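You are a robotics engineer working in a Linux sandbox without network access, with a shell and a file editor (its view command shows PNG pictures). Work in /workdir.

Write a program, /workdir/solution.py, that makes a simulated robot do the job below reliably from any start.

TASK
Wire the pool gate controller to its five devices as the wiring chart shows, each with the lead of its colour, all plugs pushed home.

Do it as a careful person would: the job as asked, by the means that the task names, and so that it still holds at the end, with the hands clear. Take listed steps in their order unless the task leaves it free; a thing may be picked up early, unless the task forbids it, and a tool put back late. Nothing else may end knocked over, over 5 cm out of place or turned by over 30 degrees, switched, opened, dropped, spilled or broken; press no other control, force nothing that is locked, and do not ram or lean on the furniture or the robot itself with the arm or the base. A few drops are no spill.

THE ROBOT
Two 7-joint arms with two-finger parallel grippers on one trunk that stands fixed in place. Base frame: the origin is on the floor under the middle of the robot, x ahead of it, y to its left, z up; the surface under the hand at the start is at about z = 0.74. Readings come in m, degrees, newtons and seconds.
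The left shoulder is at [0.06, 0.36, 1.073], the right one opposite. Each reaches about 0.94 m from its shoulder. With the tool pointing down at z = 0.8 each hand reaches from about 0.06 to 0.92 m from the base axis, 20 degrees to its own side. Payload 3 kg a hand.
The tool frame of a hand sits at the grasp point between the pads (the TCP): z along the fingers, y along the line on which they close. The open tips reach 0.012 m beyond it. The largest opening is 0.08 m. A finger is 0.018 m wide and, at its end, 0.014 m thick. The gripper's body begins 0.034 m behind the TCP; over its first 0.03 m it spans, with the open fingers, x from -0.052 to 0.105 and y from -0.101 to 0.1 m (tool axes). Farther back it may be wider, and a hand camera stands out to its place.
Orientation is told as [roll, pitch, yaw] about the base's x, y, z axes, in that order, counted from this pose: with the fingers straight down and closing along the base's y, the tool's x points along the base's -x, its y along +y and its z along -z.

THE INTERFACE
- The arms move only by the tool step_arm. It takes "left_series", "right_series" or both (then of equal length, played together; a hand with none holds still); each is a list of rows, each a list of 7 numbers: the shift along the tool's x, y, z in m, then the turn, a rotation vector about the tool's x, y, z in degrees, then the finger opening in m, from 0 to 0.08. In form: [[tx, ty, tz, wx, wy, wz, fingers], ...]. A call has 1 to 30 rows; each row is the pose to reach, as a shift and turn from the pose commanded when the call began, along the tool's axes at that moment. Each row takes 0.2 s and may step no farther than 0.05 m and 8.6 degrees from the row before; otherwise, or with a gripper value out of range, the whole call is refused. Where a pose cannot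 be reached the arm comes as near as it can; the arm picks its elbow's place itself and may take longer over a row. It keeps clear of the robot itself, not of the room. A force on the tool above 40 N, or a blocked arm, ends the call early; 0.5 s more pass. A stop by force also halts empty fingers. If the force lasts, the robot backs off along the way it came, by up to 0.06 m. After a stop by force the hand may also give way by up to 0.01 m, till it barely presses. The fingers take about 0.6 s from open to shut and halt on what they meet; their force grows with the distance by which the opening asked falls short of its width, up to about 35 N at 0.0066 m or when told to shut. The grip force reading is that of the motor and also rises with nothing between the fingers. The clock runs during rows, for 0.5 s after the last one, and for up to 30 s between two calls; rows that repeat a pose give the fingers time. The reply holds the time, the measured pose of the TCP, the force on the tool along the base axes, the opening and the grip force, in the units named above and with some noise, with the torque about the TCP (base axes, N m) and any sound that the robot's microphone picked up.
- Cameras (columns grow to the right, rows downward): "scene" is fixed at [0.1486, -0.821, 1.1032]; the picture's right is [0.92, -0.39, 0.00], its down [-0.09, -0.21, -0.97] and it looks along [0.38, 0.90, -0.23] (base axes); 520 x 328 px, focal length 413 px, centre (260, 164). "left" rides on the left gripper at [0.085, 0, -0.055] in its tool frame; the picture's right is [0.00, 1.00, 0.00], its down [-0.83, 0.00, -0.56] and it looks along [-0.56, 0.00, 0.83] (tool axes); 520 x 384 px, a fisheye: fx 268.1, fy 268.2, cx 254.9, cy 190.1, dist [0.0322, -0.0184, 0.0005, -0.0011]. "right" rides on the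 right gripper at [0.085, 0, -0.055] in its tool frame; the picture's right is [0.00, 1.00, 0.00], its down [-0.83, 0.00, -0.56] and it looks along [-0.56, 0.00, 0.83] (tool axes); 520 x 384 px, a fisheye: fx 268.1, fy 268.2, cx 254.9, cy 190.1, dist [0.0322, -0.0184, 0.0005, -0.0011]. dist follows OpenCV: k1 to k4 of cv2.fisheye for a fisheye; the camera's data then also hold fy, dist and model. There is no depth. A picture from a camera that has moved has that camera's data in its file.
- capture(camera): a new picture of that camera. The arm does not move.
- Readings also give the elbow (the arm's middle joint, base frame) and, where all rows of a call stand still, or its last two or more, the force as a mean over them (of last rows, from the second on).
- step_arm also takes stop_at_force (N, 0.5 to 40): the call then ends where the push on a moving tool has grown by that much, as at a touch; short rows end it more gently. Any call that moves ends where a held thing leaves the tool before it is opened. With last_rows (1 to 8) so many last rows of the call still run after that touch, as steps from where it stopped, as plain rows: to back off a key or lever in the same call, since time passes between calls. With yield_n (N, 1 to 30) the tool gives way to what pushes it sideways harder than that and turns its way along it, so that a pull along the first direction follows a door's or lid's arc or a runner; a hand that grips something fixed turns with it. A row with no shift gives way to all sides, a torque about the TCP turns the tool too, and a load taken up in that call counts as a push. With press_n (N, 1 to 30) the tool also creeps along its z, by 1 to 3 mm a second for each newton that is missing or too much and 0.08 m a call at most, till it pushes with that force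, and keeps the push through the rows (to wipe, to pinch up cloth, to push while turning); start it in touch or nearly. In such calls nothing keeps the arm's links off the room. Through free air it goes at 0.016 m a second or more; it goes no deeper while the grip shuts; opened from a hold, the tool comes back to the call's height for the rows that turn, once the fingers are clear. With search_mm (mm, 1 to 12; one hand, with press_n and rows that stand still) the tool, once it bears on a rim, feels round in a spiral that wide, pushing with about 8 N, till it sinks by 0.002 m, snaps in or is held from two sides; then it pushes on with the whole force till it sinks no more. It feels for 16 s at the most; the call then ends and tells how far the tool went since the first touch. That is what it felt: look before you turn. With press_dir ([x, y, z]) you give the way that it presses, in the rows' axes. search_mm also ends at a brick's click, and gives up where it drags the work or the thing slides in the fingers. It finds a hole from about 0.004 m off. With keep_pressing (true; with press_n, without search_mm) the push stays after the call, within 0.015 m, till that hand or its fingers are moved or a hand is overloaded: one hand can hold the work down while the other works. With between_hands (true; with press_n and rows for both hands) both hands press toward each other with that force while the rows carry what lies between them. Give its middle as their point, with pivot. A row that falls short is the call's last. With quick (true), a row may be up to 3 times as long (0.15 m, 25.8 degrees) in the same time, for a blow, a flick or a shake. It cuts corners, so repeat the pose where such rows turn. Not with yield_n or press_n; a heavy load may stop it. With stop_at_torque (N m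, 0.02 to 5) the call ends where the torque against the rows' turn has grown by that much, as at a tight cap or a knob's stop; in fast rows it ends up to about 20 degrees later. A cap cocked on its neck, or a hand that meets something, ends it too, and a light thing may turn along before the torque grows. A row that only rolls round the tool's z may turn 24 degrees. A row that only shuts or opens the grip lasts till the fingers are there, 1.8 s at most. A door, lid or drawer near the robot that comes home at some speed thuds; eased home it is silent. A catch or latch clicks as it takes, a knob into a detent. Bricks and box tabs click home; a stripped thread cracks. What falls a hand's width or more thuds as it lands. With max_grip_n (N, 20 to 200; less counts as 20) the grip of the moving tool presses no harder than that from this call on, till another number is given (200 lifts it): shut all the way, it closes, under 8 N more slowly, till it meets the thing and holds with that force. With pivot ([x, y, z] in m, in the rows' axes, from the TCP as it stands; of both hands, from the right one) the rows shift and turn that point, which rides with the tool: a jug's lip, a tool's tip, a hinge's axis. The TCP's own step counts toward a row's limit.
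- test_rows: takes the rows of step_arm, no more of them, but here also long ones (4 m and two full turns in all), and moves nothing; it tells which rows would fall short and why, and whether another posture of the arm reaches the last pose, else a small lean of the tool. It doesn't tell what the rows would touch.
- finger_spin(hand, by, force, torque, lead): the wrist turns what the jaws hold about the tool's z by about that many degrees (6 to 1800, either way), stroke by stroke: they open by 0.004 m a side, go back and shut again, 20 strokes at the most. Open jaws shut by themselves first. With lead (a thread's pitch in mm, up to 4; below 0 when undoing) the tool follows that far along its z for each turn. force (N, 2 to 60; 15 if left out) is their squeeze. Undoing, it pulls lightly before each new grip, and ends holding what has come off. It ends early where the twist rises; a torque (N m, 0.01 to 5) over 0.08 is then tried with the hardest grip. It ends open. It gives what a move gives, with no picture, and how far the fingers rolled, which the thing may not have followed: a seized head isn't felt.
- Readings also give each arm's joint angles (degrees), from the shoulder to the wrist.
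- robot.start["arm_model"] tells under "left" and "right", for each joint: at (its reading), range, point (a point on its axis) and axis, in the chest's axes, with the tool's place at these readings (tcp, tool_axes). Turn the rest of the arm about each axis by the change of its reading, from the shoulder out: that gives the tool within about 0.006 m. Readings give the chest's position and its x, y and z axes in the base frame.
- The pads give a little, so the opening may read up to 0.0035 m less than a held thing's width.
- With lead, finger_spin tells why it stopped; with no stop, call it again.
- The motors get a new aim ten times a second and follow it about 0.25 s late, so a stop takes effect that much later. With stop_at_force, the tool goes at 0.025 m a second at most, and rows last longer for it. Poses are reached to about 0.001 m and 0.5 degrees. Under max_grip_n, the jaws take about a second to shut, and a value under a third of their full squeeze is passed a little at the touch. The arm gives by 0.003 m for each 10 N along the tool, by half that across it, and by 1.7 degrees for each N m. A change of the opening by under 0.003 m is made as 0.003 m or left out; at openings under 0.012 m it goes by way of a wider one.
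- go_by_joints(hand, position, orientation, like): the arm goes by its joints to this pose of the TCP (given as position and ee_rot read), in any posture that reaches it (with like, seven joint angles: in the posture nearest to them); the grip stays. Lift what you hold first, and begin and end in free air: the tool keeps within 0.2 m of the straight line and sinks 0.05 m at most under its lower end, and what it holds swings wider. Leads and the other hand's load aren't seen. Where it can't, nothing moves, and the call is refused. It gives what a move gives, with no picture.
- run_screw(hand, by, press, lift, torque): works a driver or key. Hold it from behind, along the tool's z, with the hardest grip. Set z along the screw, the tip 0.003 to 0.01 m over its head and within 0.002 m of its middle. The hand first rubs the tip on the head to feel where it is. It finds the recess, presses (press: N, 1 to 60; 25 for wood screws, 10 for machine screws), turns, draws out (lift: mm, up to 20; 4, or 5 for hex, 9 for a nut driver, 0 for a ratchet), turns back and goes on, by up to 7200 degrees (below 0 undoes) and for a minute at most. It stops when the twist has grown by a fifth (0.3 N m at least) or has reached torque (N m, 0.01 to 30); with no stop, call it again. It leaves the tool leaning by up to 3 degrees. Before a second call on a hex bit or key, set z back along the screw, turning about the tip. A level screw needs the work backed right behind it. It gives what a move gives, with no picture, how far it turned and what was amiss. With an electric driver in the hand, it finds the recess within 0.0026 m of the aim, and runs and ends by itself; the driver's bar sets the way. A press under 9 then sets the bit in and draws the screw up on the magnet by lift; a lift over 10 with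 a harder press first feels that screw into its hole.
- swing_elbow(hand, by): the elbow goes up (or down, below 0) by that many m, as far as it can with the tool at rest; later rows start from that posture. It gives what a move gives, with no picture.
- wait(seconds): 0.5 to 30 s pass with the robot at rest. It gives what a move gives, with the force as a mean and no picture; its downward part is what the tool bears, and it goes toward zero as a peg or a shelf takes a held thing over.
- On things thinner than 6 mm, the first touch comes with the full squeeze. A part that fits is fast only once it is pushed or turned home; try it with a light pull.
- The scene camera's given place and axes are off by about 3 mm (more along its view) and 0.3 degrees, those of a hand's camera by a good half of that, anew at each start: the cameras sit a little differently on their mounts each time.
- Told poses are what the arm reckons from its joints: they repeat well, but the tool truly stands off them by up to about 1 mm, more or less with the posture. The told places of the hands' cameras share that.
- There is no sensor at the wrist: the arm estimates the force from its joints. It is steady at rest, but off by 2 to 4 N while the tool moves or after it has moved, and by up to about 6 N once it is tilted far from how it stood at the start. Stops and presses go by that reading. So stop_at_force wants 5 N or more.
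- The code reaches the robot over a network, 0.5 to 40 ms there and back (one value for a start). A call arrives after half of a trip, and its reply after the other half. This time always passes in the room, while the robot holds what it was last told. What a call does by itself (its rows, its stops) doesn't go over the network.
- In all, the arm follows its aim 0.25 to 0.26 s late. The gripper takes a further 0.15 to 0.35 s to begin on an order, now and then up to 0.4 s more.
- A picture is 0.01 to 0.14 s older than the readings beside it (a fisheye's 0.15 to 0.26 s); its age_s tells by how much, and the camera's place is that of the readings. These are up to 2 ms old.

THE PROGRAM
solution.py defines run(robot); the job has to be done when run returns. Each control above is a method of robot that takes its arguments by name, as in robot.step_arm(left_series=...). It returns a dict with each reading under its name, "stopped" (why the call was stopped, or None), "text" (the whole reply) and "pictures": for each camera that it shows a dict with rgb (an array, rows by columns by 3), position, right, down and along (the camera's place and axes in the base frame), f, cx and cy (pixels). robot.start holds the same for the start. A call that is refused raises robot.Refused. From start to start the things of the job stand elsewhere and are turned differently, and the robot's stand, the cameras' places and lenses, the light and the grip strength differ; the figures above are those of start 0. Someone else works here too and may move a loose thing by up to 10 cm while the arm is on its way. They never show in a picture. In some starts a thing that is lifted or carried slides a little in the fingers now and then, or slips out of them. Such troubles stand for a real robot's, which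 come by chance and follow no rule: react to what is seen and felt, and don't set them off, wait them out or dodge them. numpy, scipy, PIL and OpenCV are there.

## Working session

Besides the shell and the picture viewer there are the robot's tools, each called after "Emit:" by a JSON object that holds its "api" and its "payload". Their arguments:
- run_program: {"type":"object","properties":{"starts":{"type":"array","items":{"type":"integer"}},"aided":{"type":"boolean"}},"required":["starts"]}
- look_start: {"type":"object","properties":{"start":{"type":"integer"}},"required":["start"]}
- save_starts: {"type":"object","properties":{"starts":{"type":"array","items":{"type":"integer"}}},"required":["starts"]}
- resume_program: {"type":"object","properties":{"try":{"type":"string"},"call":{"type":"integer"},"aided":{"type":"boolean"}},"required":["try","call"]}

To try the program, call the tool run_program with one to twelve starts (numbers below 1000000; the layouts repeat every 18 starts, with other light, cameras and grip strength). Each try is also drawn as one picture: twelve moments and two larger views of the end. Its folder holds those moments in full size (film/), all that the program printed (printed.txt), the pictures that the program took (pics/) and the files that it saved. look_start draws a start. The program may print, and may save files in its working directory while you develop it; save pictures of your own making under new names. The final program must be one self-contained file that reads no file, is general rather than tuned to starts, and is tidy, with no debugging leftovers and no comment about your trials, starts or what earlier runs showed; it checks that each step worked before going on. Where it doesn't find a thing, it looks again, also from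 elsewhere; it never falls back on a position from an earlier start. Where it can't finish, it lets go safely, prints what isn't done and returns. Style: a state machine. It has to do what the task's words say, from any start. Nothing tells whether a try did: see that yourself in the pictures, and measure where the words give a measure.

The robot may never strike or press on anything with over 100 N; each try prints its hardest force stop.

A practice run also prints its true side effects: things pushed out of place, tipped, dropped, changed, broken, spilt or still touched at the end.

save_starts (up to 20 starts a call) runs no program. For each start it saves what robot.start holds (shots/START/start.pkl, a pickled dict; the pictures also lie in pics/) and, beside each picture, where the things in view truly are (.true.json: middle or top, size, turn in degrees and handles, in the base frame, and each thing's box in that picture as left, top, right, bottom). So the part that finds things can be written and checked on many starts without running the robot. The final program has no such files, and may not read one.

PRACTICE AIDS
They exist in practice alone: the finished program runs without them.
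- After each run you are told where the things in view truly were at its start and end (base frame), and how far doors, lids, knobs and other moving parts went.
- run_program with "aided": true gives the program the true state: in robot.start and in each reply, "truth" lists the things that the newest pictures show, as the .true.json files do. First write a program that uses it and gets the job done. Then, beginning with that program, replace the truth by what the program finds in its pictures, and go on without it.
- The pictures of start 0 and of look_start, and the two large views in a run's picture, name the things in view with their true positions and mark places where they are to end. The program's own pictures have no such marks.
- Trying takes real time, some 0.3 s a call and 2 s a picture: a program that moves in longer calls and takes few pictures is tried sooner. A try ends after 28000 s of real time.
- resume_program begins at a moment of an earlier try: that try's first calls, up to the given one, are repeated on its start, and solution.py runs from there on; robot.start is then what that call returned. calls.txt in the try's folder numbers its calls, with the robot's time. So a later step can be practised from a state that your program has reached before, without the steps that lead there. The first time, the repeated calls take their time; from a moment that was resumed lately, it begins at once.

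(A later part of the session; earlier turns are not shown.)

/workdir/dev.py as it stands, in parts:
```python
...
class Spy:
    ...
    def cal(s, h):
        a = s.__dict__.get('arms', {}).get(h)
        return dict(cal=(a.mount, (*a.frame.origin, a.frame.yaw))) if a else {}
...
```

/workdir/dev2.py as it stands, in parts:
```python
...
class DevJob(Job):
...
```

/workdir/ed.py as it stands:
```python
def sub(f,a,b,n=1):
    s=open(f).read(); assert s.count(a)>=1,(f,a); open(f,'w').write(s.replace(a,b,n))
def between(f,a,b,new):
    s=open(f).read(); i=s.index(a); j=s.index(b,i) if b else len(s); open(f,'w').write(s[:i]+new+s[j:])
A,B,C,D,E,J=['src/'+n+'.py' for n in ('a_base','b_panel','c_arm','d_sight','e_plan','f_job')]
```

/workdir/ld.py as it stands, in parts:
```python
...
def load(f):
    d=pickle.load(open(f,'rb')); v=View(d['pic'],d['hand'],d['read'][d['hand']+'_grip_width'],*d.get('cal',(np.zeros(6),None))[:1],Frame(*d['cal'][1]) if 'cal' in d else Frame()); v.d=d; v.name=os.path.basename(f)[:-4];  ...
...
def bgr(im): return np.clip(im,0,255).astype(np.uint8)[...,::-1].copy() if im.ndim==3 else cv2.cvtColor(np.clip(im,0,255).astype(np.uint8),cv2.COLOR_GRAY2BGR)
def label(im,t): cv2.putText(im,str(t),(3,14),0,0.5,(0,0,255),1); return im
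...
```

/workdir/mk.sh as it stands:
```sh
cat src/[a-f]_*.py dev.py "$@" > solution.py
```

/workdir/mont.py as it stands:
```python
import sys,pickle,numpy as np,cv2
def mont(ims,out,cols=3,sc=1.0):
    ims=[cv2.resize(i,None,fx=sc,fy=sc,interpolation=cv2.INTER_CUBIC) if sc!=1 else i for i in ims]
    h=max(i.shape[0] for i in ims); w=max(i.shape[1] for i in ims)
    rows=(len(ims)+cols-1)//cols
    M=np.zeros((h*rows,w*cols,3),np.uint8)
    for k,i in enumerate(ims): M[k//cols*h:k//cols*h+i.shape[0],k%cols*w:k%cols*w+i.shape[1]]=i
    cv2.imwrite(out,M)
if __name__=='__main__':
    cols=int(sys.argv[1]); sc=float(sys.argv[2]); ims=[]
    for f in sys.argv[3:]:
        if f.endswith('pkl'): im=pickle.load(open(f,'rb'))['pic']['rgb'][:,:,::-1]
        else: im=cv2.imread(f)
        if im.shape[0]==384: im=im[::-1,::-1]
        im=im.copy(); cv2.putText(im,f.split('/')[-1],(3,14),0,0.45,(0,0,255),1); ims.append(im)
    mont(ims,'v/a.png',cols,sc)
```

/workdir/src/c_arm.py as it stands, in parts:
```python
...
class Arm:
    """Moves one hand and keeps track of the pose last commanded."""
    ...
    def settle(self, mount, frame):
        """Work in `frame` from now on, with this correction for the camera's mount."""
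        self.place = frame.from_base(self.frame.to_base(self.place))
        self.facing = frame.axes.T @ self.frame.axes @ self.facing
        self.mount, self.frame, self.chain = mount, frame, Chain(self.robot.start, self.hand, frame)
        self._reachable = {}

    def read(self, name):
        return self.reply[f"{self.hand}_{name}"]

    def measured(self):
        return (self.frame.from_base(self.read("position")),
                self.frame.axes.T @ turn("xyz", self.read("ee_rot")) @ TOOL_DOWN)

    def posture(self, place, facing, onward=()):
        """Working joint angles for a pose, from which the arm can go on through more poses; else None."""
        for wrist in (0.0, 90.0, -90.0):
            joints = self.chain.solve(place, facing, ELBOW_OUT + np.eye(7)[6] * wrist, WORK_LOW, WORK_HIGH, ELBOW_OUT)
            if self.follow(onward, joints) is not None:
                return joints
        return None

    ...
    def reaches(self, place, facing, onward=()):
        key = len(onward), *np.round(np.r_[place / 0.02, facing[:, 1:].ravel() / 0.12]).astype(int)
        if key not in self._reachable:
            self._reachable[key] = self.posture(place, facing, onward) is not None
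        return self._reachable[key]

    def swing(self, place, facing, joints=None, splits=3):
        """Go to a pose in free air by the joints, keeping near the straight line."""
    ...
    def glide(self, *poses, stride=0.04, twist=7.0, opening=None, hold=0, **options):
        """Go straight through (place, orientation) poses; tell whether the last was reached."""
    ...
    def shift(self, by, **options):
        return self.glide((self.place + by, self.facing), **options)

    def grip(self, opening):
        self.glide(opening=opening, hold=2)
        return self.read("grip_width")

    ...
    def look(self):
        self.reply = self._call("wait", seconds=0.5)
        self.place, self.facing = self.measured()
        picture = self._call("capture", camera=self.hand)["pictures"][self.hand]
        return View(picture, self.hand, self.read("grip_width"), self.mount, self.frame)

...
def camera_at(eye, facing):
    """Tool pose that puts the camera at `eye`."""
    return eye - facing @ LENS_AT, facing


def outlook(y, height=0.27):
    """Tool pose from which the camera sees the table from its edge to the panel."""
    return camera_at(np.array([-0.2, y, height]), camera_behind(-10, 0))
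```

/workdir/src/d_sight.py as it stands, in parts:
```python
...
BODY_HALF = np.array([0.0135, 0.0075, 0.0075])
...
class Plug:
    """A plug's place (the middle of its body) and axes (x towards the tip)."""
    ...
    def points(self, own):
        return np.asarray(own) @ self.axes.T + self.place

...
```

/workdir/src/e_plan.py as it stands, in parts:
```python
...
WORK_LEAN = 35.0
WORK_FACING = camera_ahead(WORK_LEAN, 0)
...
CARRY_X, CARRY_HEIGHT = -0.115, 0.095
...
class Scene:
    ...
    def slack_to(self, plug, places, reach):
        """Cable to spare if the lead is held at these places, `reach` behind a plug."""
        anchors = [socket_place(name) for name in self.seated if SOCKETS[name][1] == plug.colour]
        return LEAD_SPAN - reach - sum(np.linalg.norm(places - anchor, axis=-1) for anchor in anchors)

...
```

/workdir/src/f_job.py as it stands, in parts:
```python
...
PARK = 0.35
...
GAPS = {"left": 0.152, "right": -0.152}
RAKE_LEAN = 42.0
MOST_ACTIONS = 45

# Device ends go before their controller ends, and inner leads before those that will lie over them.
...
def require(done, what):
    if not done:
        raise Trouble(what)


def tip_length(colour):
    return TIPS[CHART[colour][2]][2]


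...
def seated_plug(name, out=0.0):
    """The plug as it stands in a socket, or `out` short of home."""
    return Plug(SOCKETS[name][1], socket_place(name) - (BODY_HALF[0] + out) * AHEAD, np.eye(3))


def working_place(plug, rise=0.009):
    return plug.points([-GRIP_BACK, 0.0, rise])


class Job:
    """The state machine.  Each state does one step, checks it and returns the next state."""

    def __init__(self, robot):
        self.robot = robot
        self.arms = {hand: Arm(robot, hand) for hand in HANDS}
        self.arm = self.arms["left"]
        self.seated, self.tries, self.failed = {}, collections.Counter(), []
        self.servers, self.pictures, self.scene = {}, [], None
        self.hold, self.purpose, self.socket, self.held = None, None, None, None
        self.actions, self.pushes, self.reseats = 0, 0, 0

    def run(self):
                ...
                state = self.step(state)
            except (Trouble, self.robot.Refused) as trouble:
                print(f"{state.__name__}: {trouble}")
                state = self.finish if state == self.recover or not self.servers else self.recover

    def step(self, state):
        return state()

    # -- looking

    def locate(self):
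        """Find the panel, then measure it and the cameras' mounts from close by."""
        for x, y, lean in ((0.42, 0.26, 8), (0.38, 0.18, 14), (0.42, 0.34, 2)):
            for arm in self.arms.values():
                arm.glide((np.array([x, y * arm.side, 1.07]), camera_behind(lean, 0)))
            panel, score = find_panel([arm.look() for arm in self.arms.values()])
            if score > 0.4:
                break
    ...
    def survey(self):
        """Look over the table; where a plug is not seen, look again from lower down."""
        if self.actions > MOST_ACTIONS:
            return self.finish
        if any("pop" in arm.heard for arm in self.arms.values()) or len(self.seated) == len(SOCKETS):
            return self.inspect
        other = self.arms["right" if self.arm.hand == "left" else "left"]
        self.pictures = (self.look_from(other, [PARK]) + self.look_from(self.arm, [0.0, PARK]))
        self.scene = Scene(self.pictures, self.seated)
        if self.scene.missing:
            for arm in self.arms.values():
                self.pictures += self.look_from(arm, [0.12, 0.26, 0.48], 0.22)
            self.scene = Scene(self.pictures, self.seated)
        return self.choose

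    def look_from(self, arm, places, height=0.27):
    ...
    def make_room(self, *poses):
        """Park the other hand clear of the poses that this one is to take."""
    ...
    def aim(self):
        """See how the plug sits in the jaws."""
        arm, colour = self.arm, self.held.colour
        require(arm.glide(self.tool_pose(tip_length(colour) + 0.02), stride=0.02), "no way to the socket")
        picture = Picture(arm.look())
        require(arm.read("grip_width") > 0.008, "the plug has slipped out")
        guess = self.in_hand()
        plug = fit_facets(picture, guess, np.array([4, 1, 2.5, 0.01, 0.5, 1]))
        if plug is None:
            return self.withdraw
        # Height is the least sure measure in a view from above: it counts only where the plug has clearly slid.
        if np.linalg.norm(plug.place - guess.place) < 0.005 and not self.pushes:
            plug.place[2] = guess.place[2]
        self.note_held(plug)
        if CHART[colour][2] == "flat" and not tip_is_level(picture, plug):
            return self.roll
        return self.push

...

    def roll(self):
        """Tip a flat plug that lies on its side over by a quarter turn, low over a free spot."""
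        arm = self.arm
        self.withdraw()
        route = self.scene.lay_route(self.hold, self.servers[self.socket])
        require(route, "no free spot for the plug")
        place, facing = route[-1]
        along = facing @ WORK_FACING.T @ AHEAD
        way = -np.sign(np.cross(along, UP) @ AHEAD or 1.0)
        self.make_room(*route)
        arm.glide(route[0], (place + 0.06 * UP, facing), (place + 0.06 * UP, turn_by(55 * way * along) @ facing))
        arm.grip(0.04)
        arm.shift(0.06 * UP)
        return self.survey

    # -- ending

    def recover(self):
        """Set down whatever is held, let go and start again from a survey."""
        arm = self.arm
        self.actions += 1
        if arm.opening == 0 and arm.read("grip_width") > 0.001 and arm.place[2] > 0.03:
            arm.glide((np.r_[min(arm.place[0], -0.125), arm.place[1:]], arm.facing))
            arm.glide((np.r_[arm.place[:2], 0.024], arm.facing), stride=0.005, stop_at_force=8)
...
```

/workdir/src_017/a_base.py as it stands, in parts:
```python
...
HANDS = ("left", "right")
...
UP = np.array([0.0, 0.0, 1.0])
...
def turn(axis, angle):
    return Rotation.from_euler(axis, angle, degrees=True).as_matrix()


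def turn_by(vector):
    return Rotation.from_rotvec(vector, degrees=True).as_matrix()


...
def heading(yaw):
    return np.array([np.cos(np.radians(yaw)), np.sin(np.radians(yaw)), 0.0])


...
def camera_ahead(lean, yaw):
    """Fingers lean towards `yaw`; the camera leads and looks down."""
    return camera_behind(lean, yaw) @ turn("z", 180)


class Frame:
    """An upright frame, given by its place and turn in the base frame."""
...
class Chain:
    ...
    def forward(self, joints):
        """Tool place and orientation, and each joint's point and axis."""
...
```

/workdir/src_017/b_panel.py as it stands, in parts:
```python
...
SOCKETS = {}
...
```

View /workdir/v/a.png

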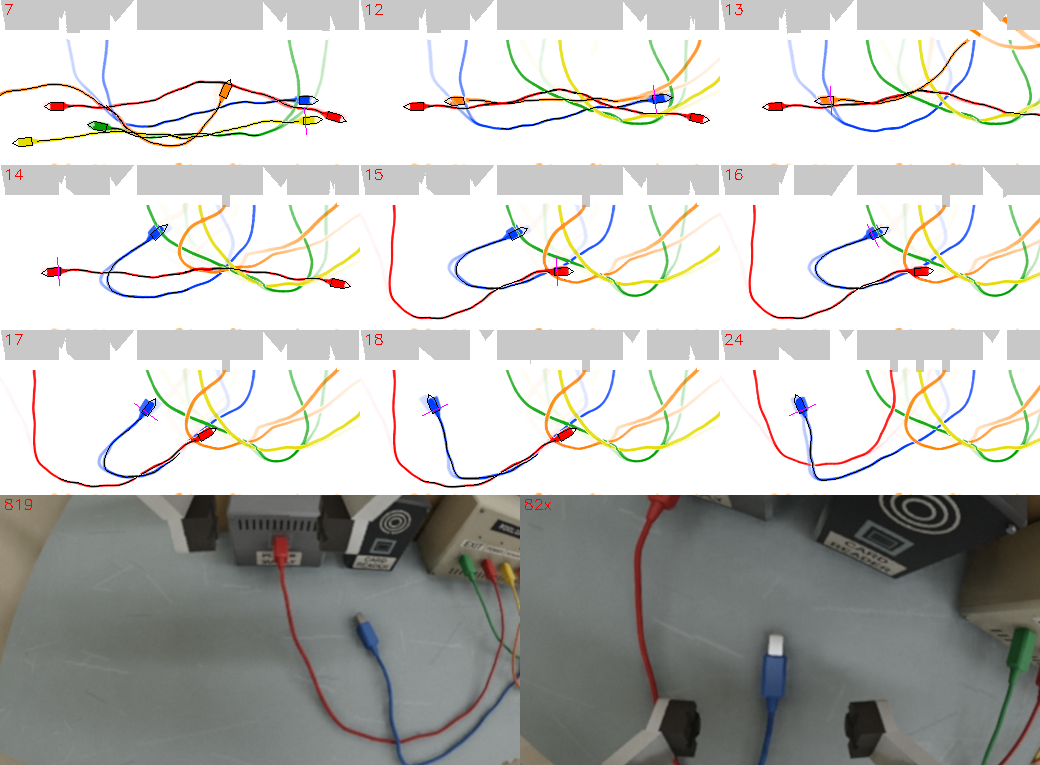

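```bash
cd /workdir; python - <<'EOF'
from ld import *
d=pickle.load(open('runs/020_start23/833.pkl','rb')); print([np.round(c,6).tolist() for c in d['cal']])
st=pickle.load(open('shots/5/start.pkl','rb')); print(st['arm_model']['left']['range'],st['arm_model']['right']['range'])
EOF
cat > x2.py <<'EOF'
def run(robot):
    global SPY
    SPY=Spy(robot); SPY.start=dict(robot.start)
    d=CAL
    arm=Arm(SPY,'left'); arm.settle(np.array(d[0]),Frame(*d[1])); arm.opening=0.0; SPY.arms={'left':arm}
    def show(t):
        p,f=arm.measured(); print(t,(p*1000).round(),np.round(arm.read('joint angles')).astype(int).tolist(),arm.read('force'),arm.read('grip_width'),arm.reply['stopped'],flush=True)
    def pose(p,yaw,roll): return np.array(p),turn_by(roll*heading(yaw))@camera_ahead(WORK_LEAN,yaw)
    arm.glide(pose([-0.13,0.25,0.15],0,0)); show('up')
    EXP
    arm.grip(0.03); arm.shift(0.06*UP)
    arm.swing(*camera_at(np.array([-0.13,0.25,0.16]),WORK_FACING)); arm.look()
EOF
cat > x2.sh <<'EOF'
python - "$1" <<'PY'
import sys,pickle,numpy as np
d=pickle.load(open('runs/020_start23/833.pkl','rb'))
s=open('x2.py').read().replace('CAL',str([np.round(c,6).tolist() for c in d['cal']])).replace('EXP',sys.argv[1].replace('\n','\n    '))
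open('x2b.py','w').write(s)
PY
sh mk.sh x2b.py
EOF
sh x2.sh "for r in (-45,-90,-120,-90,-55): arm.glide(pose([-0.13,0.25,0.15],0,r)); show(r)
arm.glide(pose([-0.13,0.25,0.075],0,-55)); show('low')"
```

```text
[[0.001142, -0.000824, -0.000193, 0.197374, -0.076261, -0.256459], [0.602772, 0.050486, 0.740231, -0.069362]]
[[-164.0, 164.0], [-99.0, 99.0], [-164.0, 164.0], [6.0, 174.0], [-164.0, 164.0], [-33.0, 179.0], [-209.0, 119.0]] [[-164.0, 164.0], [-99.0, 99.0], [-164.0, 164.0], [6.0, 174.0], [-164.0, 164.0], [-33.0, 179.0], [-209.0, 119.0]]
```

Emit:
{"api": "resume_program", "payload": {"try": "020_start23", "call": 833}}

```text
start 23: the program ran to its end; ended at 1184 s after 12 calls; force stops 1, the hardest at 40 N; side effects: none; picture: runs/021_start23/film.png
truly, at the start (base frame, m): blue gate lead middle [0.458, 0.105, 0.743]; blue plug middle [0.456, 0.393, 0.747], turned 0.0 degrees; blue plug middle [0.46, -0.182, 0.747], turned -180.0 degrees; red gate lead middle [0.547, -0.028, 0.743]; red plug middle [0.572, 0.256, 0.747], turned -6.0 degrees; red plug middle [0.511, -0.31, 0.747], turned 174.0 degrees; green gate lead middle [0.397, -0.022, 0.744]; green plug middle [0.411, 0.264, 0.749], turned -8.0 degrees; green plug middle [0.397, -0.31, 0.747], turned 179.0 degrees; orange gate lead middle [0.534, 0.12, 0.743]; orange plug middle [0.516, 0.405, 0.747], turned 3.0 degrees; orange plug middle [0.559, -0.165, 0.748], turned -177.0 degrees; yellow gate lead middle [0.401, 0.115, 0.743]; yellow plug middle [0.38, 0.401, 0.747], turned 5.0 degrees; yellow plug middle [0.422, -0.17, 0.747], turned -174.0 degrees
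truly, at the end (base frame, m): blue gate lead middle [0.44, 0.136, 0.752]; blue plug middle [0.5, 0.296, 0.747], turned -97.0 degrees; blue plug middle [0.592, -0.04, 0.79], turned -90.0 degrees; red gate lead middle [0.461, 0.237, 0.759]; red plug middle [0.59, 0.385, 0.79], turned -90.0 degrees; red plug middle [0.59, 0.095, 0.791], turned -90.0 degrees; green gate lead middle [0.474, -0.042, 0.76]; green plug middle [0.593, 0.14, 0.79], turned -90.0 degrees; green plug middle [0.593, -0.16, 0.79], turned -90.0 degrees; orange gate lead middle [0.485, -0.056, 0.767]; orange plug middle [0.59, 0.006, 0.79], turned -93.0 degrees; orange plug middle [0.591, -0.245, 0.79], turned -90.0 degrees; yellow gate lead middle [0.476, -0.129, 0.763]; yellow plug middle [0.592, 0.05, 0.79], turned -90.0 degrees; yellow plug middle [0.592, -0.324, 0.79], turned -91.0 degrees
up [-130.  251.  150.] [-90, 10, 89, 151, -134, 10, -53] [0.8, -1.2, -0.3] 0.0143 None
-45 [-130.  251.  150.] [-96, 64, 67, 147, -143, 1, -71] [0.4, -1.4, 0.0] 0.0143 None
-90 [-129.  253.  152.] [-94, 91, 51, 134, -138, -27, -74] [-1.2, -1.2, 0.5] 0.0143 stopped in row 7 (left hand): the arm was blocked (forearm on something outside); the commanded pose is now the measured one
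-120 [-129.  254.  153.] [-94, 91, 51, 134, -138, -27, -74] [-1.0, -2.2, 0.2] 0.0143 stopped in row 2 (left hand): the arm was blocked (forearm on something outside); the commanded pose is now the measured one
-90 [-129.  254.  153.] [-94, 91, 51, 134, -138, -27, -74] [-0.8, -1.3, 0.0] 0.0143 stopped in row 1 (left hand): the arm was blocked (forearm on something outside); the commanded pose is now the measured one
-55 [-130.  251.  150.] [-97, 72, 62, 145, -139, -4, -77] [-0.5, -1.4, 1.1] 0.0143 None
low [-129.  250.   74.] [-95, 83, 53, 139, -146, -2, -81] [-0.9, -1.3, 2.7] 0.0143 None
```

```bash
cd /workdir; cat > lastpic.py <<'EOF'
from ld import *
T=[]
for r in sys.argv[1:]:
    for f in sorted(glob.glob(f'runs/{r}*/[0-9]*.pkl')): T.append(label(bgr(load(f).rgb[60:330,130:390]),r+' '+os.path.basename(f)[:-4]))
mont(T,'v/a.png',4)
EOF
python lastpic.py 021
```

```text
(no output)
```

View /workdir/v/a.png

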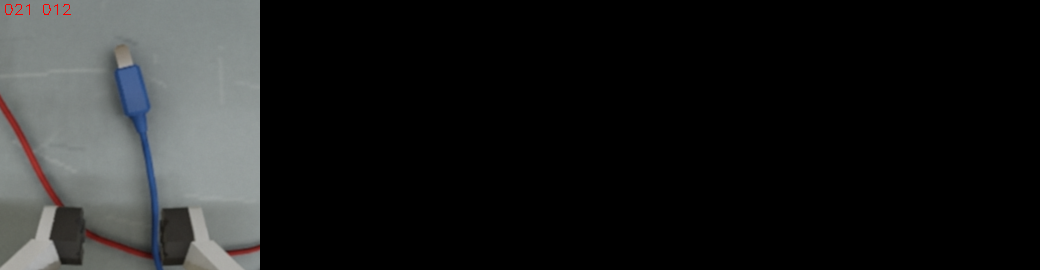

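```bash
cd /workdir; sh x2.sh "arm.glide(pose([-0.15,0.25,0.17],70,0)); show('turn')
for r in (-40,40,70,100,70): arm.glide(pose([-0.15,0.25,0.17],70,r)); show(r)
arm.glide(pose([-0.15,0.25,0.09],70,65)); show('low'); arm.look()
arm.grip(0.02); arm.look()
arm.grip(0.04); arm.look(); arm.shift(0.08*UP); arm.glide(pose([-0.15,0.25,0.17],70,0))"
```

```text
(no output)
```

Emit:
{"api": "resume_program", "payload": {"try": "020_start23", "call": 833}}

```text
start 23: the program ran to its end; ended at 1199 s after 25 calls; force stops 0; side effects: none; picture: runs/022_start23/film.png
truly, at the start (base frame, m): blue gate lead middle [0.458, 0.105, 0.743]; blue plug middle [0.456, 0.393, 0.747], turned 0.0 degrees; blue plug middle [0.46, -0.182, 0.747], turned -180.0 degrees; red gate lead middle [0.547, -0.028, 0.743]; red plug middle [0.572, 0.256, 0.747], turned -6.0 degrees; red plug middle [0.511, -0.31, 0.747], turned 174.0 degrees; green gate lead middle [0.397, -0.022, 0.744]; green plug middle [0.411, 0.264, 0.749], turned -8.0 degrees; green plug middle [0.397, -0.31, 0.747], turned 179.0 degrees; orange gate lead middle [0.534, 0.12, 0.743]; orange plug middle [0.516, 0.405, 0.747], turned 3.0 degrees; orange plug middle [0.559, -0.165, 0.748], turned -177.0 degrees; yellow gate lead middle [0.401, 0.115, 0.743]; yellow plug middle [0.38, 0.401, 0.747], turned 5.0 degrees; yellow plug middle [0.422, -0.17, 0.747], turned -174.0 degrees
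truly, at the end (base frame, m): blue gate lead middle [0.44, 0.14, 0.752]; blue plug middle [0.479, 0.352, 0.747], turned -81.0 degrees; blue plug middle [0.592, -0.04, 0.79], turned -90.0 degrees; red gate lead middle [0.461, 0.237, 0.759]; red plug middle [0.59, 0.385, 0.79], turned -90.0 degrees; red plug middle [0.59, 0.095, 0.791], turned -90.0 degrees; green gate lead middle [0.474, -0.042, 0.76]; green plug middle [0.593, 0.14, 0.79], turned -90.0 degrees; green plug middle [0.593, -0.16, 0.79], turned -90.0 degrees; orange gate lead middle [0.485, -0.056, 0.767]; orange plug middle [0.59, 0.006, 0.79], turned -93.0 degrees; orange plug middle [0.591, -0.245, 0.79], turned -90.0 degrees; yellow gate lead middle [0.476, -0.129, 0.763]; yellow plug middle [0.592, 0.05, 0.79], turned -90.0 degrees; yellow plug middle [0.592, -0.324, 0.79], turned -91.0 degrees
up [-130.  251.  150.] [-91, 10, 89, 152, -134, 10, -53] [0.9, -1.1, -0.3] 0.0143 None
turn [-150.  251.  171.] [-106, 10, 124, 153, -61, 51, -44] [0.0, -3.0, -1.5] 0.0143 None
-40 [-149.  250.  170.] [-113, 18, 126, 164, -116, 46, 16] [0.1, -2.3, -0.8] 0.0143 None
40 [-150.  251.  170.] [-105, -18, 128, 134, -22, 73, -90] [-1.0, -2.8, -1.6] 0.0143 None
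70 [-150.  251.  170.] [-114, -37, 136, 118, -17, 96, -112] [-1.6, -3.8, -1.3] 0.0143 None
100 [-144.  245.  187.] [-118, -48, 141, 107, -21, 113, -129] [0.3, -2.0, -4.2] 0.0143 stopped in row 5 (left hand): the arm was blocked (hand on something outside); the commanded pose is now the measured one
70 [-145.  247.  181.] [-118, -47, 141, 108, -20, 111, -127] [-1.0, -3.6, -2.1] 0.0143 stopped in row 2 (left hand): the arm was blocked; the commanded pose is now the measured one
low [-147.  249.  138.] [-117, -47, 140, 111, -14, 100, -118] [-1.0, -4.0, -1.7] 0.0143 stopped in row 4 (left hand): the arm was blocked (hand on something outside); the commanded pose is now the measured one
```

```bash
cd /workdir; python lastpic.py 022
```

```text
(no output)
```

View /workdir/v/a.png

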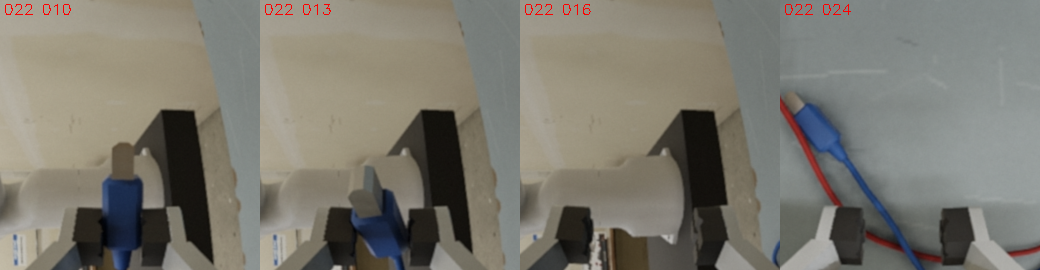

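```bash
cd /workdir; sed -i 's/camera_at(np.array(\[-0.13,0.25,0.16\])/camera_at(np.array([-0.15,YY,0.16])/' x2.py; sh x2.sh "YY=0.40; arm.glide(pose([-0.16,0.33,0.05],85,0)); show('turn')
arm.glide(pose([-0.17,0.47,0.04],85,0),stride=0.005,stop_at_force=5); show('taut'); arm.look()
arm.glide(pose([-0.17,arm.place[1]-0.02,0.018],85,0))"; sed -i 's/f.runs\/{r}\*\//f"runs\/{r}*\//; s/\.pkl.)): T/.pkl")): T/' lastpic.py
```

```text
(no output)
```

Emit:
{"api": "resume_program", "payload": {"try": "020_start23", "call": 833}}

```text
start 23: the program ran to its end; ended at 1186 s after 11 calls; force stops 0; side effects: none; picture: runs/023_start23/film.png
truly, at the start (base frame, m): blue gate lead middle [0.458, 0.105, 0.743]; blue plug middle [0.456, 0.393, 0.747], turned 0.0 degrees; blue plug middle [0.46, -0.182, 0.747], turned -180.0 degrees; red gate lead middle [0.547, -0.028, 0.743]; red plug middle [0.572, 0.256, 0.747], turned -6.0 degrees; red plug middle [0.511, -0.31, 0.747], turned 174.0 degrees; green gate lead middle [0.397, -0.022, 0.744]; green plug middle [0.411, 0.264, 0.749], turned -8.0 degrees; green plug middle [0.397, -0.31, 0.747], turned 179.0 degrees; orange gate lead middle [0.534, 0.12, 0.743]; orange plug middle [0.516, 0.405, 0.747], turned 3.0 degrees; orange plug middle [0.559, -0.165, 0.748], turned -177.0 degrees; yellow gate lead middle [0.401, 0.115, 0.743]; yellow plug middle [0.38, 0.401, 0.747], turned 5.0 degrees; yellow plug middle [0.422, -0.17, 0.747], turned -174.0 degrees
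truly, at the end (base frame, m): blue gate lead middle [0.468, 0.193, 0.756]; blue plug middle [0.434, 0.468, 0.747], turned 2.0 degrees; blue plug middle [0.592, -0.038, 0.79], turned -95.0 degrees; red gate lead middle [0.468, 0.261, 0.758]; red plug middle [0.59, 0.385, 0.79], turned -90.0 degrees; red plug middle [0.59, 0.095, 0.791], turned -90.0 degrees; green gate lead middle [0.474, -0.042, 0.759]; green plug middle [0.593, 0.14, 0.79], turned -90.0 degrees; green plug middle [0.593, -0.16, 0.79], turned -90.0 degrees; orange gate lead middle [0.485, -0.056, 0.767]; orange plug middle [0.59, 0.006, 0.79], turned -93.0 degrees; orange plug middle [0.591, -0.245, 0.79], turned -90.0 degrees; yellow gate lead middle [0.476, -0.128, 0.763]; yellow plug middle [0.592, 0.05, 0.79], turned -90.0 degrees; yellow plug middle [0.592, -0.324, 0.79], turned -91.0 degrees
up [-130.  251.  150.] [-91, 10, 89, 152, -134, 10, -53] [0.9, -1.1, -0.3] 0.0143 None
turn [-159.  330.   49.] [-57, 32, 60, 148, -87, 62, -20] [-0.3, -2.9, -0.7] 0.0143 None
taut [-166.  442.   41.] [-68, 29, 53, 149, -98, 53, -26] [0.2, -5.8, -1.1] 0.0143 stopped in row 25 (left hand): the force on the tool changed by as much as was asked; the commanded pose now lies on the row's line, as far along as the tool got
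```

```bash
cd /workdir; python lastpic.py 023
```

```text
(no output)
```

View /workdir/v/a.png

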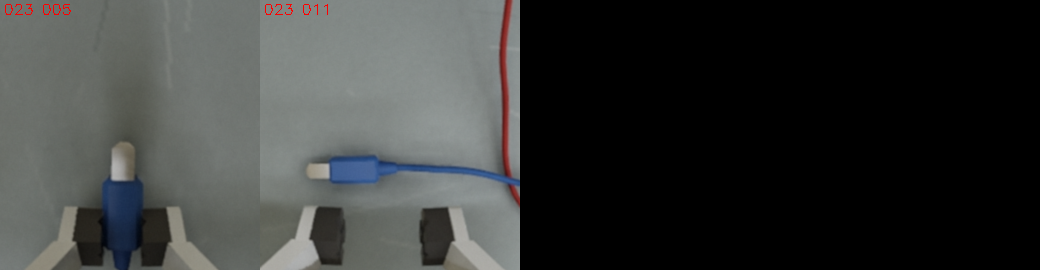

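```bash
cd /workdir; sh x2.sh "YY=0.40; arm.glide(pose([-0.16,0.33,0.05],85,0)); show('turn')
arm.glide(pose([-0.17,0.47,0.04],85,0),stride=0.005,stop_at_force=5); show('taut'); y=arm.place[1]-0.015
arm.glide(pose([-0.19,y,0.09],85,0),pose([-0.19,y,0.09],85,70),pose([-0.19,y,0.08],85,60)); show('rolled')
arm.grip(0.04); arm.glide(pose([-0.23,y,0.12],85,60),pose([-0.2,y,0.16],85,0))"; sed -i "s/pose(\[-0.19,y,0.09\],85,70),pose(\[-0.19,y,0.08\],85,60)/pose([-0.19,y,0.09],85,RR*70),pose([-0.19,y,0.08],85,RR*60)/; s/85,60),pose/85,RR*60),pose/; s/YY=0.40;/YY=0.40; RR=np.sign((turn_by(30*heading(85))@-UP)[0]); print(RR);/" solution.py
```

```text
(no output)
```

Emit:
{"api": "resume_program", "payload": {"try": "020_start23", "call": 833}}

```text
start 23: the program ran to its end; ended at 1193 s after 12 calls; force stops 0; side effects: none; picture: runs/024_start23/film.png
truly, at the start (base frame, m): blue gate lead middle [0.458, 0.105, 0.743]; blue plug middle [0.456, 0.393, 0.747], turned 0.0 degrees; blue plug middle [0.46, -0.182, 0.747], turned -180.0 degrees; red gate lead middle [0.547, -0.028, 0.743]; red plug middle [0.572, 0.256, 0.747], turned -6.0 degrees; red plug middle [0.511, -0.31, 0.747], turned 174.0 degrees; green gate lead middle [0.397, -0.022, 0.744]; green plug middle [0.411, 0.264, 0.749], turned -8.0 degrees; green plug middle [0.397, -0.31, 0.747], turned 179.0 degrees; orange gate lead middle [0.534, 0.12, 0.743]; orange plug middle [0.516, 0.405, 0.747], turned 3.0 degrees; orange plug middle [0.559, -0.165, 0.748], turned -177.0 degrees; yellow gate lead middle [0.401, 0.115, 0.743]; yellow plug middle [0.38, 0.401, 0.747], turned 5.0 degrees; yellow plug middle [0.422, -0.17, 0.747], turned -174.0 degrees
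truly, at the end (base frame, m): blue gate lead middle [0.471, 0.195, 0.757]; blue plug middle [0.438, 0.47, 0.747], turned 2.0 degrees; blue plug middle [0.591, -0.038, 0.79], turned -95.0 degrees; red gate lead middle [0.467, 0.261, 0.758]; red plug middle [0.59, 0.385, 0.79], turned -90.0 degrees; red plug middle [0.59, 0.095, 0.791], turned -90.0 degrees; green gate lead middle [0.474, -0.042, 0.759]; green plug middle [0.593, 0.14, 0.79], turned -90.0 degrees; green plug middle [0.593, -0.16, 0.79], turned -90.0 degrees; orange gate lead middle [0.485, -0.056, 0.767]; orange plug middle [0.59, 0.006, 0.79], turned -93.0 degrees; orange plug middle [0.591, -0.245, 0.79], turned -90.0 degrees; yellow gate lead middle [0.476, -0.128, 0.763]; yellow plug middle [0.592, 0.05, 0.79], turned -90.0 degrees; yellow plug middle [0.592, -0.324, 0.79], turned -91.0 degrees
up [-130.  251.  149.] [-90, 10, 89, 151, -134, 10, -53] [0.8, -1.2, -0.3] 0.0143 None
-1.0
turn [-159.  331.   50.] [-57, 32, 60, 148, -87, 62, -20] [-0.1, -3.0, -0.5] 0.0143 None
taut [-166.  442.   41.] [-68, 29, 53, 149, -98, 53, -26] [0.0, -6.1, -0.8] 0.0143 stopped in row 25 (left hand): the force on the tool changed by as much as was asked; the commanded pose now lies on the row's line, as far along as the tool got
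rolled [-190.  427.   81.] [-59, 15, 44, 170, -158, 70, 62] [0.3, -4.7, -0.2] 0.0143 None
```

```bash
cd /workdir; sed -i "s/,4)$/,min(4,len(T)))/" lastpic.py; python lastpic.py 024
```

```text
(no output)
```

View /workdir/v/a.png

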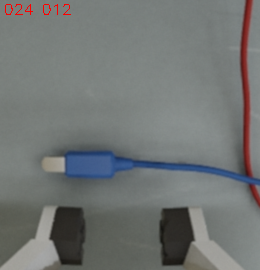

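```bash
cd /workdir; cat > t12.py <<'EOF'
from ld import *
import types
PP=pickle.load(open('pp.pkl','rb'))
for r in ('runs/014_start5','runs/014_start11','runs/014_start12'):
    st=pickle.load(open(f"shots/{r.split('start')[1]}/start.pkl",'rb'))
    arms={h:Arm(types.SimpleNamespace(start=st),h) for h in HANDS}
    for a in arms.values(): a.settle(np.zeros(6),Frame(*PP[r]))
    print(r,np.round(PP[r],2))
    for A,B in (('left','right'),('right','left')):
        A,B=arms[A],arms[B]
        for yaw in (50,70):
            row=''
            for y in (-0.2,-0.1,0,0.1,0.2):
                h=-A.side*yaw; p=np.array([-0.19,y,0.18])
                ja=A.posture(p,camera_ahead(35,h),[(np.array([CARRY_X,y,CARRY_HEIGHT]),WORK_FACING)])
                row+=' |'+('A' if ja is not None else '-')
                for k in range(4):
                    f=camera_ahead(90,h+180)@turn('z',90*k); q=p+0.035*heading(h)
                    jb=B.posture(q,f)
                    row+='.' if jb is None else str(k)
                    if y==0 and jb is not None and k in(0,) and yaw==70: ex=(jb.round().astype(int).tolist(),B.chain.forward(jb)[2][[3,5]].round(2).tolist())
            print(A.hand,yaw,row,ex if yaw==70 else '')
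EOF
python t12.py
```

```text
runs/014_start5 [0.6  0.05 0.74 0.6 ]
left 50  |A0123 |A0123 |A0.23 |A0.23 |A0.23 
left 70  |A0123 |A0.23 |A0.23 |A0.23 |-0.23 ([-54, 90, 73, 138, 9, 28, 66], [[-0.3, -0.62, 0.31], [-0.18, -0.25, 0.22]])
right 50  |A012. |A012. |A0123 |A0123 |A0123 
right 70  |A012. |A012. |A012. |A0123 |A0123 ([-70, 83, 71, 143, 11, 39, 62], [[-0.36, 0.58, 0.35], [-0.18, 0.25, 0.22]])
runs/014_start11 [0.81 0.1  0.74 0.6 ]
left 50  |A0.23 |A0.23 |A0.23 |A.... |A.... 
left 70  |A0.23 |A0.23 |A0.23 |-0.23 |-0.23 ([-30, 92, 76, 90, 9, 51, 72], [[-0.44, -0.54, 0.3], [-0.19, -0.26, 0.21]])
right 50  |A012. |A012. |A012. |A012. |-012. 
right 70  |A012. |A012. |A012. |A0123 |-0123 ([-53, 86, 72, 101, 11, 63, 69], [[-0.49, 0.47, 0.33], [-0.18, 0.26, 0.21]])
runs/014_start12 [ 0.66 -0.05  0.74  0.6 ]
left 50  |A0123 |A0123 |A0123 |A0.23 |A0.23 
left 70  |A0123 |A0123 |A0.23 |A0.23 |A0.23 ([-64, 82, 72, 133, 13, 45, 63], [[-0.39, -0.56, 0.35], [-0.18, -0.25, 0.22]])
right 50  |A012. |A012. |A012. |A0123 |A0123 
right 70  |-012. |A012. |A012. |A012. |A0123 ([-51, 90, 74, 129, 10, 33, 66], [[-0.33, 0.61, 0.31], [-0.18, 0.25, 0.21]])
```

```bash
cd /workdir; python - <<'EOF'
from ed import *
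between(J,'    def roll(self):','    # -- ending','''    def meeting(self):
        """Poses in which this hand can offer the held tip and the other take it, with the other's joint angles."""
        arm, helper = self.arm, self.other()
        tip = self.held.points([BODY_HALF[0] + tip_length(self.held.colour) + 0.001, 0.0, 0.0])
        for y, yaw in itertools.product(sorted(np.arange(-0.24, 0.25, 0.06), key=lambda y: abs(y - arm.place[1] / 3)),
                                        (-60 * arm.side, -45 * arm.side)):
            offer = np.array([-0.19, y, MEETING_HEIGHT]), camera_ahead(WORK_LEAN, yaw)
            take = offer[0] + offer[1] @ tip, camera_ahead(90, yaw + 180)
            if (self.scene.slack_to(self.held, offer[0] - 0.04 * heading(yaw), 0.04) > 0
                    and arm.reaches(*offer, [(np.array([CARRY_X, y, CARRY_HEIGHT]), WORK_FACING)])):
                ready = take[0] + 0.1 * heading(yaw), take[1]
                joints = helper.posture(*ready, [take, (take[0], take[1] @ turn("z", 90 * helper.side))])
                if joints is not None:
                    return offer, ready, take, joints
        return None

    def turn_over(self):
        """A flat tip stands on edge: the other hand takes it and gives it a quarter turn between the open jaws."""
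        arm, helper, meeting = self.arm, self.other(), self.meeting()
        self.turns += 1
        if meeting is None or self.turns > 2:
            return self.withdraw
        offer, ready, take, joints = meeting
        self.make_room(offer)
        way = [(np.array([CARRY_X, y, CARRY_HEIGHT]), WORK_FACING) for y in (arm.place[1], offer[0][1])]
        require(arm.glide(*way, offer, stride=0.03), "the plug did not come along")
        require(helper.swing(*ready, joints) and helper.glide(opening=0.034, hold=2)
                and helper.glide(take, stride=0.015), "no way to the plug's tip")
        if 0.005 < helper.grip(0.0) < 0.011:
            arm.grip(0.036)
            helper.glide((take[0], take[1] @ turn("z", 90 * helper.side)))
            arm.grip(0.0)
            self.held = plug_in_jaws(self.held.colour)
        helper.grip(0.034)
        helper.glide((ready[0], helper.facing), stride=0.02)
        helper.swing(*outlook(PARK * helper.side))
        self.make_room(*way)
        require(arm.read("grip_width") > 0.008 and arm.glide(*way[::-1], stride=0.03), "the plug did not come along")
        return self.aim

''')
sub(J,'return self.roll','return self.turn_over')
sub(J,'RAKE_LEAN = 42.0\n','RAKE_LEAN = 42.0\nMEETING_HEIGHT = 0.18\n')
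sub(J,'class Job:','''def plug_in_jaws(colour):
    """A plug in the tool's axes, as a working hold has it."""
    return Plug(colour, -working_place(Plug(colour, np.zeros(3), np.eye(3))) @ WORK_FACING, WORK_FACING.T)


class Job:''')
sub(J,'self.actions, self.pushes, self.reseats = 0, 0, 0','self.actions, self.pushes, self.reseats, self.turns = 0, 0, 0, 0')
sub(J,'self.pushes, self.reseats = 0, 0\n','self.pushes, self.reseats, self.turns = 0, 0, 0\n')
sub(J,'''        other = self.arms["right" if self.arm.hand == "left" else "left"]
        self.pictures = (self.look_from(other, [PARK]) + self.look_from(self.arm, [0.0, PARK]))''','''        self.pictures = self.look_from(self.other(), [PARK]) + self.look_from(self.arm, [0.0, PARK])''')
sub(J,'''        other = self.arms["right" if self.arm.hand == "left" else "left"]
''','''        other = self.other()
''')
sub(J,'''    # -- looking
''','''    def other(self):
        return self.arms["right" if self.arm.hand == "left" else "left"]

    # -- looking
''')
EOF
cat > rs.py <<'EOF'
# rs.py RUN CALL 'python lines run with j' : build a solution that resumes there
import sys,pickle,glob,os,re,numpy as np
run,call=sys.argv[1],int(sys.argv[2]); cal={}
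for f in sorted(glob.glob(f'runs/{run}/[0-9]*.pkl'),key=lambda f:int(os.path.basename(f)[:-4]))[9:16]:
    d=pickle.load(open(f,'rb')); cal[d['hand']]=[np.array(c).tolist() for c in d['cal']]
seated={}
for l in open(f'runs/{run}/story.txt'):
    w=l.split()
    if not w or not w[0].isdigit() or int(w[0])>call: continue
    if w[1]=='gap':
        name=' '.join(w[2:-1]); g=w[-1]
        if g=='None' or float(g)>2.2: seated.pop(name,None)
        else: seated[name]=float(g)/1000
s=f'''
def run(robot):
    global SPY,STORY
    SPY=Spy(robot); STORY=open('story.txt','w'); j=DevJob(SPY); SPY.arms=j.arms; cal={cal!r}
    for h,a in j.arms.items(): a.settle(np.array(cal[h][0]),Frame(*cal[h][1]))
    for name in SOCKETS: j.servers[name]=[arm for arm in j.arms.values() if all(arm.reaches(working_place(seated_plug(name, out)), WORK_FACING) for out in (-0.01, 0.06))]
    j.seated={seated!r}; j.locate=j.survey
    {(sys.argv[3] if len(sys.argv)>3 else 'pass').replace(chr(10),chr(10)+'    ')}
    j.run(); print('actions',j.actions,'calls',SPY.n,'clock',SPY.last['clock'])
'''
open('xr.py','w').write(s); os.system('sh mk.sh dev2.py xr.py'); print(seated)
EOF
python rs.py 020_start23 833 "j.arm.opening=0.0; j.socket='card reader'; j.held=plug_in_jaws('blue'); j.scene=Scene([Picture(j.arm.look())],j.seated); j.locate=j.aim; j.actions=44"
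```

```text
{'exit button': 0.0009, 'network box': 0.0004, 'NETWORK': -0.0002, 'EXIT': -0.0004, 'READER': 0.0008, 'STRIKE': 0.0005, 'gate strike': 0.0002, 'power supply': 0.0002, 'POWER': -0.0004}
```

Emit:
{"api": "resume_program", "payload": {"try": "020_start23", "call": 833}}

```text
start 23: the program ran to its end; ended at 1251 s after 68 calls; force stops 0; side effects: none; picture: runs/025_start23/film.png
truly, at the start (base frame, m): blue gate lead middle [0.458, 0.105, 0.743]; blue plug middle [0.456, 0.393, 0.747], turned 0.0 degrees; blue plug middle [0.46, -0.182, 0.747], turned -180.0 degrees; red gate lead middle [0.547, -0.028, 0.743]; red plug middle [0.572, 0.256, 0.747], turned -6.0 degrees; red plug middle [0.511, -0.31, 0.747], turned 174.0 degrees; green gate lead middle [0.397, -0.022, 0.744]; green plug middle [0.411, 0.264, 0.749], turned -8.0 degrees; green plug middle [0.397, -0.31, 0.747], turned 179.0 degrees; orange gate lead middle [0.534, 0.12, 0.743]; orange plug middle [0.516, 0.405, 0.747], turned 3.0 degrees; orange plug middle [0.559, -0.165, 0.748], turned -177.0 degrees; yellow gate lead middle [0.401, 0.115, 0.743]; yellow plug middle [0.38, 0.401, 0.747], turned 5.0 degrees; yellow plug middle [0.422, -0.17, 0.747], turned -174.0 degrees
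truly, at the end (base frame, m): blue gate lead middle [0.468, 0.119, 0.769]; blue plug middle [0.592, 0.265, 0.791], turned -90.0 degrees; blue plug middle [0.592, -0.04, 0.79], turned -90.0 degrees; red gate lead middle [0.46, 0.237, 0.76]; red plug middle [0.59, 0.385, 0.79], turned -90.0 degrees; red plug middle [0.59, 0.095, 0.791], turned -90.0 degrees; green gate lead middle [0.474, -0.042, 0.761]; green plug middle [0.593, 0.14, 0.79], turned -90.0 degrees; green plug middle [0.593, -0.16, 0.79], turned -90.0 degrees; orange gate lead middle [0.485, -0.056, 0.767]; orange plug middle [0.59, 0.006, 0.79], turned -93.0 degrees; orange plug middle [0.591, -0.245, 0.79], turned -90.0 degrees; yellow gate lead middle [0.476, -0.129, 0.763]; yellow plug middle [0.592, 0.05, 0.79], turned -90.0 degrees; yellow plug middle [0.592, -0.324, 0.79], turned -91.0 degrees
solution.py:1514: UserWarning: Gimbal lock detected. Setting third angle to zero since it is not possible to uniquely determine all angles.
  require(helper.swing(*ready, joints) and helper.glide(opening=0.034, hold=2)
All ten plugs are home.
actions 44 calls 68 clock 1251.0
```

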